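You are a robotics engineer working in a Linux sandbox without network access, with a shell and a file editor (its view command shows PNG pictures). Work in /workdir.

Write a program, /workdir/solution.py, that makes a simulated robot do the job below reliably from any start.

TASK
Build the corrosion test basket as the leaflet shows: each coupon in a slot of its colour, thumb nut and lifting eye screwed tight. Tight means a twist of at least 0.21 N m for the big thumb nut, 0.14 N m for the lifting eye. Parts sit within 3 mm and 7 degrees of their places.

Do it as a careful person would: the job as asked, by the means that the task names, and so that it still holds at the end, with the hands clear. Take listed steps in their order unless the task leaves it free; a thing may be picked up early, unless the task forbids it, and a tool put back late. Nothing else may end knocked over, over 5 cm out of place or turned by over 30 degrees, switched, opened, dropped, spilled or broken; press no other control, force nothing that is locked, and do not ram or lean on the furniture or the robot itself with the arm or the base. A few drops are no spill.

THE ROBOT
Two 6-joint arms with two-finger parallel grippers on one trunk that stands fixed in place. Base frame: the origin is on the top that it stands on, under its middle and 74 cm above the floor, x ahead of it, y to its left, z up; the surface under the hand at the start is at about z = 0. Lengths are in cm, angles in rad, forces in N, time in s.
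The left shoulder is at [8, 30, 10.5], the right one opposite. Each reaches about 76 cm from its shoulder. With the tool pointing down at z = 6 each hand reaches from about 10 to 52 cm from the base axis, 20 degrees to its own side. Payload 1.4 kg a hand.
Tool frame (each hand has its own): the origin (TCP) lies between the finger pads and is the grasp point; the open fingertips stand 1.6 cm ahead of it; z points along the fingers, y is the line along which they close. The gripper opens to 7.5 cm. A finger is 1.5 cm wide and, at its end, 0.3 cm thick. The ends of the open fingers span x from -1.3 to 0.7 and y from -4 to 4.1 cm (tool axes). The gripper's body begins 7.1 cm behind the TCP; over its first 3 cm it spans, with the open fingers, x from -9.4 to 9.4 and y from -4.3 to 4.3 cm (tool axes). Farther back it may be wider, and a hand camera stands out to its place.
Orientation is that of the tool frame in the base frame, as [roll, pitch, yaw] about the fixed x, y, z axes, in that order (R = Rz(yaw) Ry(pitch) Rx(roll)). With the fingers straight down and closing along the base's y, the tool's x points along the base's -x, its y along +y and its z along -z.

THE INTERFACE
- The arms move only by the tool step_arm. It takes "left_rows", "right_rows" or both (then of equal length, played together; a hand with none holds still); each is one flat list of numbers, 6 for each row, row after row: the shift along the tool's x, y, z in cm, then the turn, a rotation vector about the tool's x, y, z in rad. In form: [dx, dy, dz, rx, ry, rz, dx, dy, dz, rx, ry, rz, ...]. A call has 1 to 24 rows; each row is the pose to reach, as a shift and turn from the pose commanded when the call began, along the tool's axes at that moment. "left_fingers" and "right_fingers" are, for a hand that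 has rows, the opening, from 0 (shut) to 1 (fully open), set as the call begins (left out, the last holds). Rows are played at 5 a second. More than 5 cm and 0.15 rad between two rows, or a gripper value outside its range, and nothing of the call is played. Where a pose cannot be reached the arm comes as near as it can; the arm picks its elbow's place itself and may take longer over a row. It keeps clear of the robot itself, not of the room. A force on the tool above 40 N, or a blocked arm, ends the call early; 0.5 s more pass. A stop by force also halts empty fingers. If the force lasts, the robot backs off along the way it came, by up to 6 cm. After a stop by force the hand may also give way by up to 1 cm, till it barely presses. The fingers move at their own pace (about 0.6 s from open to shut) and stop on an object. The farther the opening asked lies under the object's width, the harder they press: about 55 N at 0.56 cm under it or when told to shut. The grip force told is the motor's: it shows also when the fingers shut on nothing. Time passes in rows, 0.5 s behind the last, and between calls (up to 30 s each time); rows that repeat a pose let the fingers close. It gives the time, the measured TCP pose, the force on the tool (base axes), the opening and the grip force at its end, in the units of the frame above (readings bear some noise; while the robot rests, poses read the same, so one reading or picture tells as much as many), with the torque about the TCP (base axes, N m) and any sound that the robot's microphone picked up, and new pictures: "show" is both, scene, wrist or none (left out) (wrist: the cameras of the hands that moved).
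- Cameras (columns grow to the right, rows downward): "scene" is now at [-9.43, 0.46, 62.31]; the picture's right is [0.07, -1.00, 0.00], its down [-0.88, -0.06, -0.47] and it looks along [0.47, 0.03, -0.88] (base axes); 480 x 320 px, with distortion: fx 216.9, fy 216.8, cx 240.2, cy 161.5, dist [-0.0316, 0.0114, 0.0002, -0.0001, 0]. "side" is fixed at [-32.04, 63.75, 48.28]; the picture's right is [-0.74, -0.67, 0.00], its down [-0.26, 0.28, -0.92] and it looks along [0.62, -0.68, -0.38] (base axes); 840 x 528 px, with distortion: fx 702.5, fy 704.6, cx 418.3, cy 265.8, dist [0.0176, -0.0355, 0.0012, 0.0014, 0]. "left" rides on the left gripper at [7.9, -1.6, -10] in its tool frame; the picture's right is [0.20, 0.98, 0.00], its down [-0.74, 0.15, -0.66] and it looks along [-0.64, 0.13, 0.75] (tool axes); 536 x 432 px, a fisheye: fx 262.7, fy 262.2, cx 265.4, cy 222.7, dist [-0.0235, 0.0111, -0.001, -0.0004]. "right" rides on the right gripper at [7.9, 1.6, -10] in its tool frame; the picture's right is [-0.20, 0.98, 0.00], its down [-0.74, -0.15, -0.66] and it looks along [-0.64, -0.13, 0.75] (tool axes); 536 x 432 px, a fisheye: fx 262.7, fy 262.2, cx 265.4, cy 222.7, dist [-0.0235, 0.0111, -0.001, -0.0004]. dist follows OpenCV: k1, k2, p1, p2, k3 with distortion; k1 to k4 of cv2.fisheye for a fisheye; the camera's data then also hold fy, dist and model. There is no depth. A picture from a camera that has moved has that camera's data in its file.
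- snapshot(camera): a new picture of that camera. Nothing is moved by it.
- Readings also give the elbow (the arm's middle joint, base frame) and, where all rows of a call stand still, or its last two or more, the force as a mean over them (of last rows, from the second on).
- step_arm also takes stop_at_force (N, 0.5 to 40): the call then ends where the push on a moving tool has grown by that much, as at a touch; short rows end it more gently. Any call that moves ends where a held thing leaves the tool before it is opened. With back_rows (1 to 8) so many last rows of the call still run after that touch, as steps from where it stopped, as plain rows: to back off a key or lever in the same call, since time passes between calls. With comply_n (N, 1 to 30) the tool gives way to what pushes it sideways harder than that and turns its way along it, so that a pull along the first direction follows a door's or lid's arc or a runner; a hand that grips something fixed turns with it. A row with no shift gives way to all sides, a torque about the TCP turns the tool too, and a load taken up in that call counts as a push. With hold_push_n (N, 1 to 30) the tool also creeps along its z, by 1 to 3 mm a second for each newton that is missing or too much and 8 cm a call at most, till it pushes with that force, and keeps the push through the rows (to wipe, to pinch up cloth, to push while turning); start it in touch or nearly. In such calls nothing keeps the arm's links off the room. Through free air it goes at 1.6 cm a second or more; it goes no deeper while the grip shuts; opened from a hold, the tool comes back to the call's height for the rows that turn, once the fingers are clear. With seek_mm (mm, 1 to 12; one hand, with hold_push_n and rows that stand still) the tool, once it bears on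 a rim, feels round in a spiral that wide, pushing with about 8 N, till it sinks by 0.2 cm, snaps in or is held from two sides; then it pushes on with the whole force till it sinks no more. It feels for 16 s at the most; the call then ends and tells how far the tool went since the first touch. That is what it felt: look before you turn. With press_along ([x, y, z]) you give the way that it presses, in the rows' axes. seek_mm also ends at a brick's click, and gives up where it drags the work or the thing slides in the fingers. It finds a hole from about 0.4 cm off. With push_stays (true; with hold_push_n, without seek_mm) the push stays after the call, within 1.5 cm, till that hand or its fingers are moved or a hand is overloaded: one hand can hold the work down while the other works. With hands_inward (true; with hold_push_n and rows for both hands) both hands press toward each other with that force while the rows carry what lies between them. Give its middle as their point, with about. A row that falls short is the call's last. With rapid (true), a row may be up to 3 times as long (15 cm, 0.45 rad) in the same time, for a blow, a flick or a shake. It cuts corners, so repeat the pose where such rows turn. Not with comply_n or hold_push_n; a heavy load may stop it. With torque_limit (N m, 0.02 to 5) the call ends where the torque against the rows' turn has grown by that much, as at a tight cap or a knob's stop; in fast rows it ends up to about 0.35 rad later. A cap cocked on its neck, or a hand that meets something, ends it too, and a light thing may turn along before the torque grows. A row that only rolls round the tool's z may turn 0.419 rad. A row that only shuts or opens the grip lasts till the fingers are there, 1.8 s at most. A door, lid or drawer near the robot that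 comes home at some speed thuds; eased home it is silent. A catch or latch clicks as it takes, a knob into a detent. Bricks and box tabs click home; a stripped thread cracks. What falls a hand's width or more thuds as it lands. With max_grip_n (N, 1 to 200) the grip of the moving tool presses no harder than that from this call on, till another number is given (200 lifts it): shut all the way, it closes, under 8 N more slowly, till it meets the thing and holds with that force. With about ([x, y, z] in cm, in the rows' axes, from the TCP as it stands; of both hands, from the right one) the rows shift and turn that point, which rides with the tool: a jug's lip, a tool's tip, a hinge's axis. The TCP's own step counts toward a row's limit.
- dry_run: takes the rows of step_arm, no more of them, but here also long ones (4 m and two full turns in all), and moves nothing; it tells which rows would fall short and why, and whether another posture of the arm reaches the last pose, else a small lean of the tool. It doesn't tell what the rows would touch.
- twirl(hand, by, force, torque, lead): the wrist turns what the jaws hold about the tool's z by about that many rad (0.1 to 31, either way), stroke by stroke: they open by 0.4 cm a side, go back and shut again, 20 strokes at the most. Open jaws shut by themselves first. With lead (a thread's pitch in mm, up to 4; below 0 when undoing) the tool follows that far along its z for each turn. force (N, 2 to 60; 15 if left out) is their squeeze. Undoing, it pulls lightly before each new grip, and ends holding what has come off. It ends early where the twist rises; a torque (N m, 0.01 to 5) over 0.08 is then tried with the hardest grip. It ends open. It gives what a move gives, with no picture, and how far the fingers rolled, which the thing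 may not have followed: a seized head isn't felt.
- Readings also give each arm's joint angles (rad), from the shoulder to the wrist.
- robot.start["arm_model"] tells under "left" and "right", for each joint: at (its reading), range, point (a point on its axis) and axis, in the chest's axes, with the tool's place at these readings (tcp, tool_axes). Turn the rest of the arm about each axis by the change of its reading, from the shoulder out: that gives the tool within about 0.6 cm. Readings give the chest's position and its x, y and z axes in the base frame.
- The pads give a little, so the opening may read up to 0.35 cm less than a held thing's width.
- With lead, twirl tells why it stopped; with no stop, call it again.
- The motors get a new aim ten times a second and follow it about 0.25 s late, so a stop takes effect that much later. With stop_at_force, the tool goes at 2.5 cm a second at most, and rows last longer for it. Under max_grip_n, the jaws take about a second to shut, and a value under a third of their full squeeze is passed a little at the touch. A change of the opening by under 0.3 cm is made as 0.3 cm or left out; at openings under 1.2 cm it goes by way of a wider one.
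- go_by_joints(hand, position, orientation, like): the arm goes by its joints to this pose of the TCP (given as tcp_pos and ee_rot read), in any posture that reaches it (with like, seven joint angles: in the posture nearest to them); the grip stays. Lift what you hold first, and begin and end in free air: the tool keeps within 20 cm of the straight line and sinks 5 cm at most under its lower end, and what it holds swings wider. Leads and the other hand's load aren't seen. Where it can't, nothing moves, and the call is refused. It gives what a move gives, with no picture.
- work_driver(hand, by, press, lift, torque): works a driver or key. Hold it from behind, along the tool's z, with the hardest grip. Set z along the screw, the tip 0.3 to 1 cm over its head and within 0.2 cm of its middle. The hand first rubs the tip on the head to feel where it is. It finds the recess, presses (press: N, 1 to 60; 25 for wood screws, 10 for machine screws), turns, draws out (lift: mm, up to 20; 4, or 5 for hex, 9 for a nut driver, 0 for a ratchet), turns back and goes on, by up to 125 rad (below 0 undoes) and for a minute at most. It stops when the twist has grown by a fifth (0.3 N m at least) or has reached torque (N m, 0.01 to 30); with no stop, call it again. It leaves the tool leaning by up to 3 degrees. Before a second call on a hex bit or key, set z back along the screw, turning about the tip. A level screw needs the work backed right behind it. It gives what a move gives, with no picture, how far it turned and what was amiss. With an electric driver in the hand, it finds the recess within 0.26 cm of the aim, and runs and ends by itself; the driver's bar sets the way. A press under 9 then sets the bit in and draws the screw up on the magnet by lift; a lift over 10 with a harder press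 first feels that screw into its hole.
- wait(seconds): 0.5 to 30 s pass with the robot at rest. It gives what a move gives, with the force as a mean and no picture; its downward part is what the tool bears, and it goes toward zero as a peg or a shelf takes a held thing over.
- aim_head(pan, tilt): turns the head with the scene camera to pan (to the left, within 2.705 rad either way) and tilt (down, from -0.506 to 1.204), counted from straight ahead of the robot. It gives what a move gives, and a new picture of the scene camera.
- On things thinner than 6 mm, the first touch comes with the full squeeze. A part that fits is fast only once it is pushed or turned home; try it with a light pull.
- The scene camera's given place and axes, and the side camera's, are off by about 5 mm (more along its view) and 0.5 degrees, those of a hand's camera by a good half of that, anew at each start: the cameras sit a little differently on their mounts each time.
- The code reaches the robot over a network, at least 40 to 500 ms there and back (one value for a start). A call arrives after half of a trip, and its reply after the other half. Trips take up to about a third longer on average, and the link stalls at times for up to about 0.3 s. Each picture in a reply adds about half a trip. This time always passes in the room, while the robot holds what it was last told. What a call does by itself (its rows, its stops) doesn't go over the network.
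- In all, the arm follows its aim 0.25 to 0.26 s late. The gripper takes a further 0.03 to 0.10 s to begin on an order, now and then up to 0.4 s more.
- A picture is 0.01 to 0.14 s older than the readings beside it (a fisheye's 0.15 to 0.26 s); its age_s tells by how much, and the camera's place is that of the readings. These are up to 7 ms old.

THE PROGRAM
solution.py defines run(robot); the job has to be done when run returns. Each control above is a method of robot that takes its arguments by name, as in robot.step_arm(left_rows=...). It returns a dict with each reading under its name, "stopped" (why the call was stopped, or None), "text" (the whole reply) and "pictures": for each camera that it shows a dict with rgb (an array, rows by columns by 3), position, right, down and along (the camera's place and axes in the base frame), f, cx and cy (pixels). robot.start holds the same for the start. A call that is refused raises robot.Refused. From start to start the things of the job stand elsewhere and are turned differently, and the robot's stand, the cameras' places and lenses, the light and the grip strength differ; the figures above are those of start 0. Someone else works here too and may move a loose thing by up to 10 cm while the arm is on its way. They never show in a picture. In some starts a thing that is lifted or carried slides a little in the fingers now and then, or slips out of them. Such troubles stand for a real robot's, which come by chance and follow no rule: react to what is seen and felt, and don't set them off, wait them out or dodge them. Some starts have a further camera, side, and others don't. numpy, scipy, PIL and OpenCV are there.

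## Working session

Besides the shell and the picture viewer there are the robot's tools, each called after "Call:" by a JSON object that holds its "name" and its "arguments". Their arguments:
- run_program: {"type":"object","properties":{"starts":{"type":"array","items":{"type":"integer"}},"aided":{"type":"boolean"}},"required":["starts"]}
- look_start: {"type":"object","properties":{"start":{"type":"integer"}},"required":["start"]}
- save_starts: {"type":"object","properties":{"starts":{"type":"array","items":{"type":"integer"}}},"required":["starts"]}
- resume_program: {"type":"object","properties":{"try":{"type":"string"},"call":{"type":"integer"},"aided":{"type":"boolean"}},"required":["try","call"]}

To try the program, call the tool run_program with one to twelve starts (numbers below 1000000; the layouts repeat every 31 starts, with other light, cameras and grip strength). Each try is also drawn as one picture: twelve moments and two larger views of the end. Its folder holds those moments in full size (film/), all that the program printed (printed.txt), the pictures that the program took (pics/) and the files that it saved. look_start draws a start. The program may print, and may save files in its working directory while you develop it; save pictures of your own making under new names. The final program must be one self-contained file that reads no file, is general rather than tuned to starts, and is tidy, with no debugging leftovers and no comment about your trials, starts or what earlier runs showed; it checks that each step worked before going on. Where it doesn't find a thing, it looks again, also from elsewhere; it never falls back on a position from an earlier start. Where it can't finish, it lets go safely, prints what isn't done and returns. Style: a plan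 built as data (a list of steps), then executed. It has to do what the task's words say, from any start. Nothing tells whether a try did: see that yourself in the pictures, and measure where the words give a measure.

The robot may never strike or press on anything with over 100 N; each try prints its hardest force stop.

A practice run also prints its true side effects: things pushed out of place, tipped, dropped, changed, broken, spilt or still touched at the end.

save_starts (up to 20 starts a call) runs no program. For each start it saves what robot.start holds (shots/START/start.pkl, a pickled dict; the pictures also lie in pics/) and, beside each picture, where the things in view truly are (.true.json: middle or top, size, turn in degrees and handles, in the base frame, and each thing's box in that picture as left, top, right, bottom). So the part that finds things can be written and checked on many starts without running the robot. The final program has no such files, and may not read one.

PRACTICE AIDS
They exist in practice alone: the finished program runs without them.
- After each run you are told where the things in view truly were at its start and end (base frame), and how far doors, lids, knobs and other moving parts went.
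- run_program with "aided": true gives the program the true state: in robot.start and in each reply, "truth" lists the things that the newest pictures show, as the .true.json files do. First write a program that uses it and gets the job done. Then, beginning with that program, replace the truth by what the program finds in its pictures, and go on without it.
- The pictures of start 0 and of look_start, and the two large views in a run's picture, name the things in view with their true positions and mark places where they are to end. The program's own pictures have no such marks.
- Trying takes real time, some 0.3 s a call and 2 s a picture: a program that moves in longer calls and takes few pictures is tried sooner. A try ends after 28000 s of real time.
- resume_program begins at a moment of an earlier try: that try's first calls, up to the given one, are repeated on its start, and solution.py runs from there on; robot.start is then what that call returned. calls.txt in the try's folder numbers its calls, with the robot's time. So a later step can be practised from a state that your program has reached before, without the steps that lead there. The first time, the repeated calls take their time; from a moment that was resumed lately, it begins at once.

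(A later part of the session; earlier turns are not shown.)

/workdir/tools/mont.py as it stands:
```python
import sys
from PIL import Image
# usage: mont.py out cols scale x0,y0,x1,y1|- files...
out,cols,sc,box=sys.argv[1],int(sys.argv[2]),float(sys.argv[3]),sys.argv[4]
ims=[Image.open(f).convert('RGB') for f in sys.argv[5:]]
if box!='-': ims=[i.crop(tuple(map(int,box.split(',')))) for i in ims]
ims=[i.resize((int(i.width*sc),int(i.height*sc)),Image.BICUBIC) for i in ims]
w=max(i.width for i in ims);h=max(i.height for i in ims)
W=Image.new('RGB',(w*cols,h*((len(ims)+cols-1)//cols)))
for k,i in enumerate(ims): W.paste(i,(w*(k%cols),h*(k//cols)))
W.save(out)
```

View /workdir/scratch/h261.png

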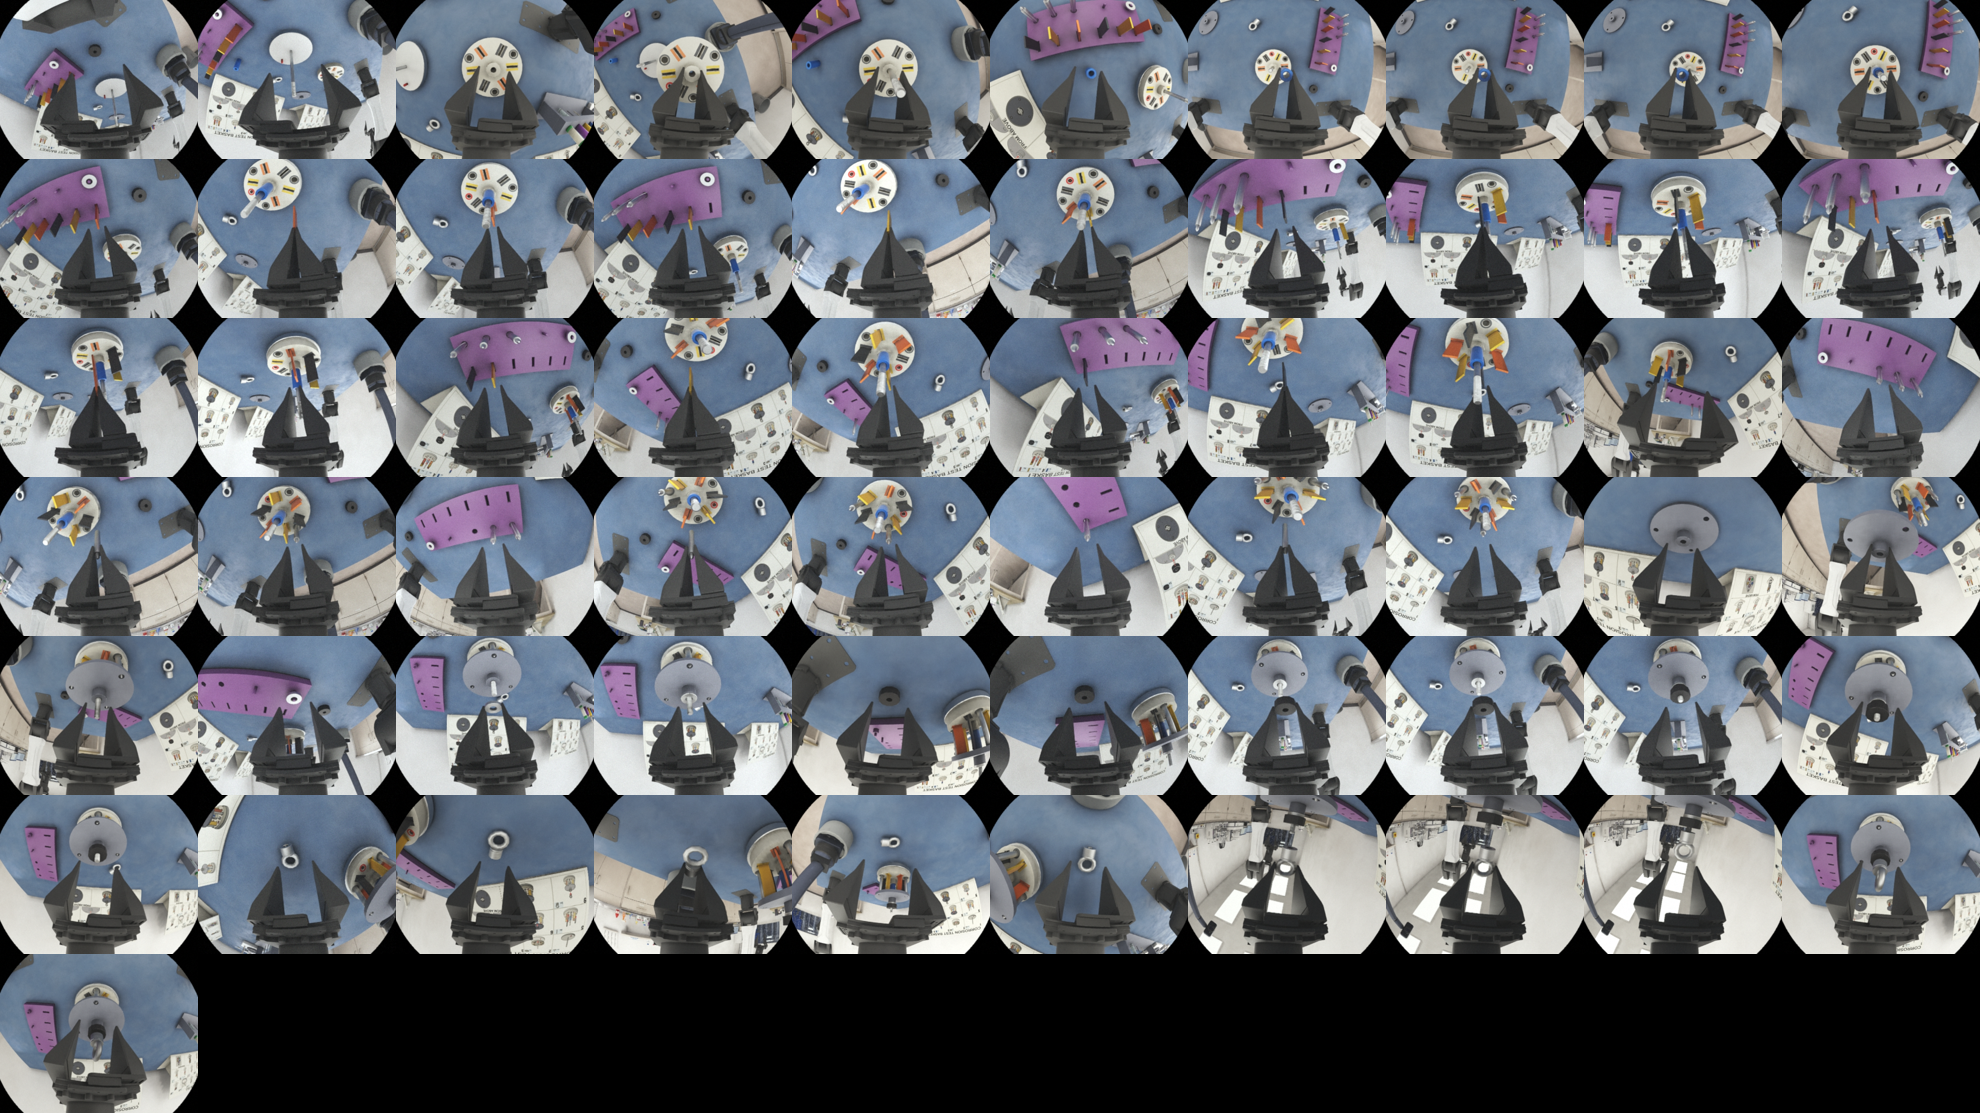

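View /workdir/scratch/h263.png

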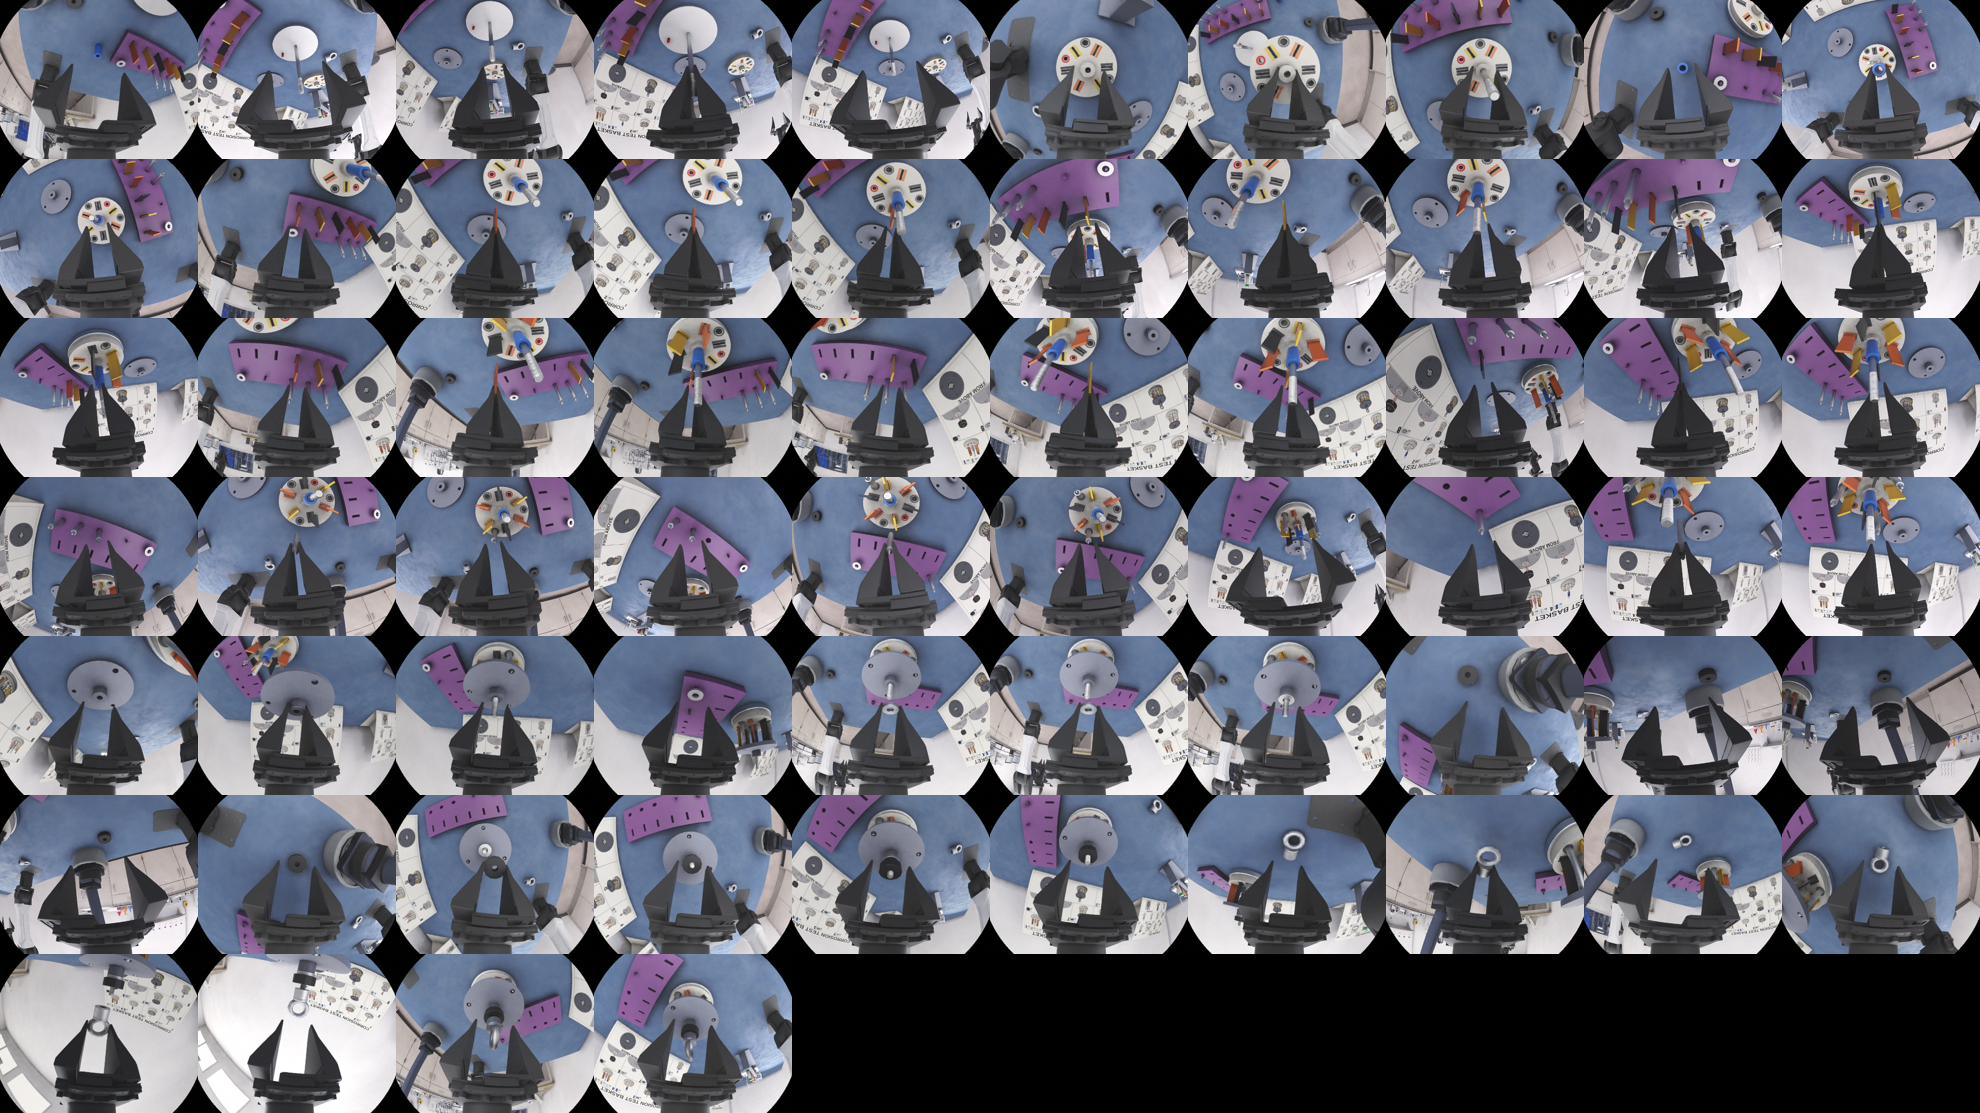

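```bash
cd /workdir; for s in 259 260 262 264 265 266 267 268 269 270; do P=runs/054_start$s/pics; python tools/mont.py scratch/h$s.png 10 0.37 - $(ls $P/*left.png $P/*right.png | sort | tail -n +11); done
```

```text
(no output)
```

View /workdir/scratch/h259.png

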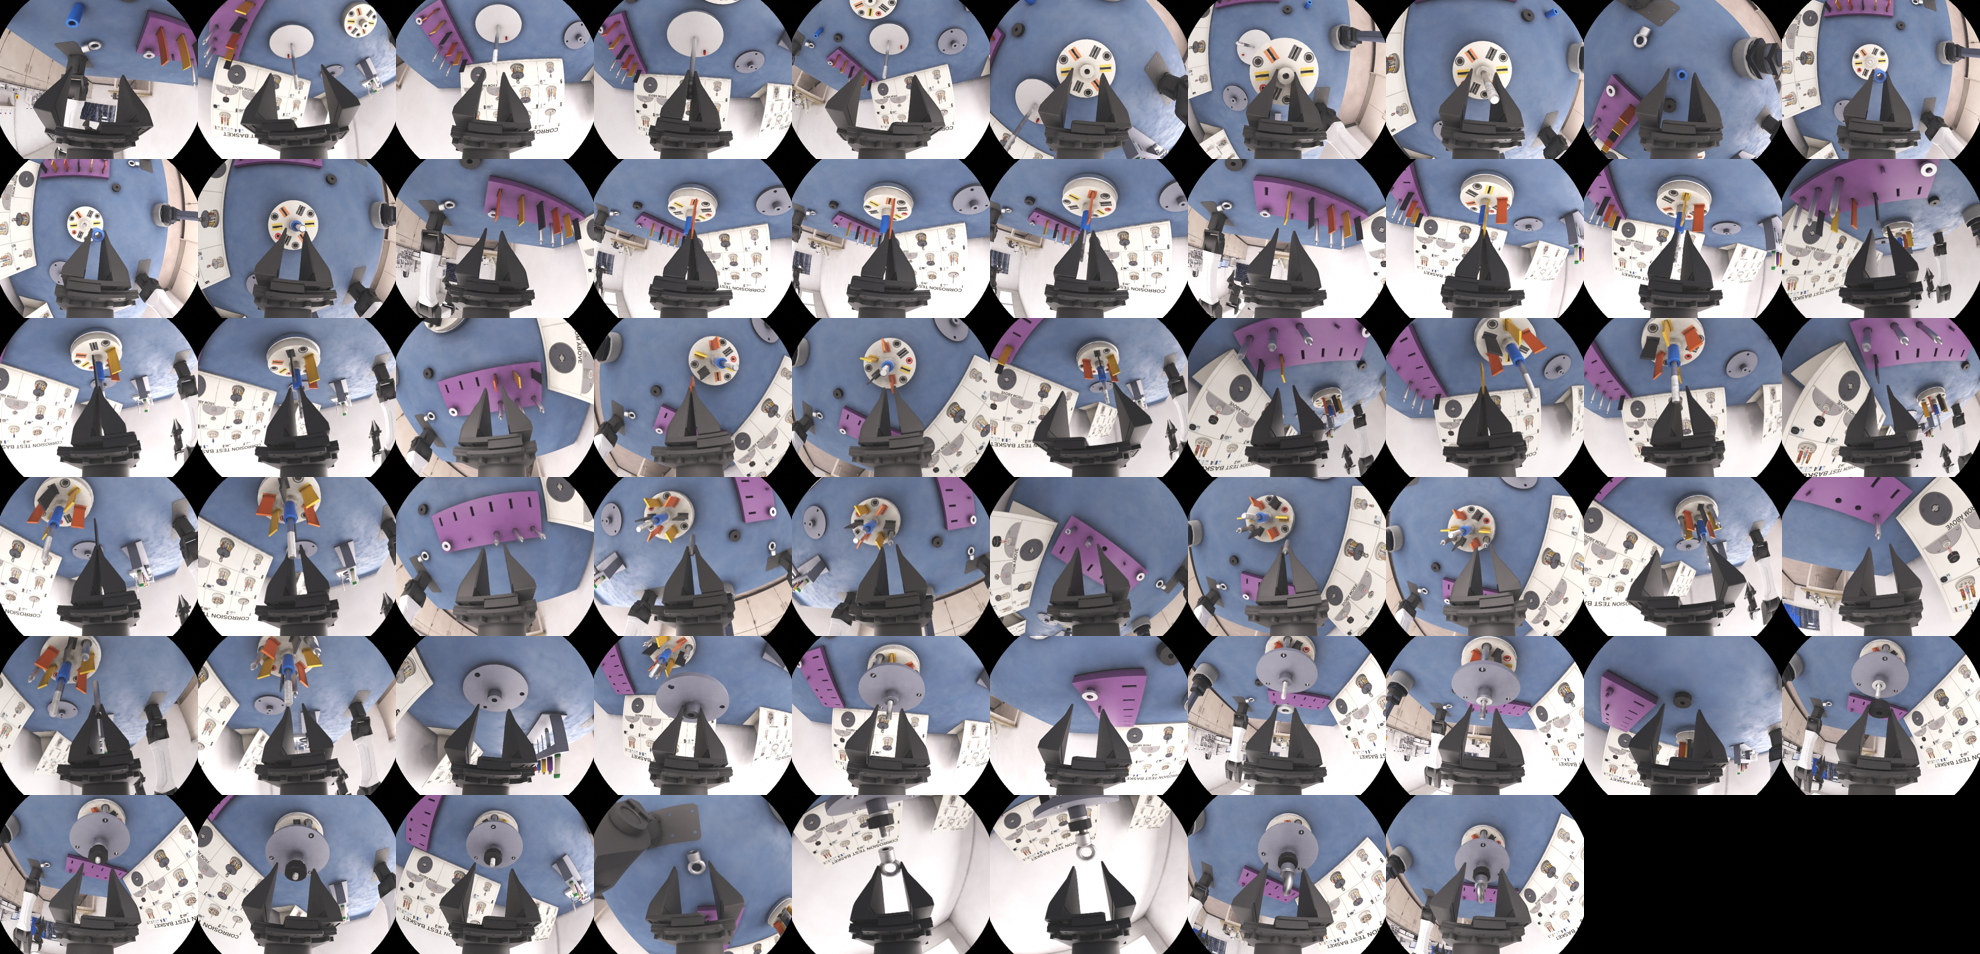

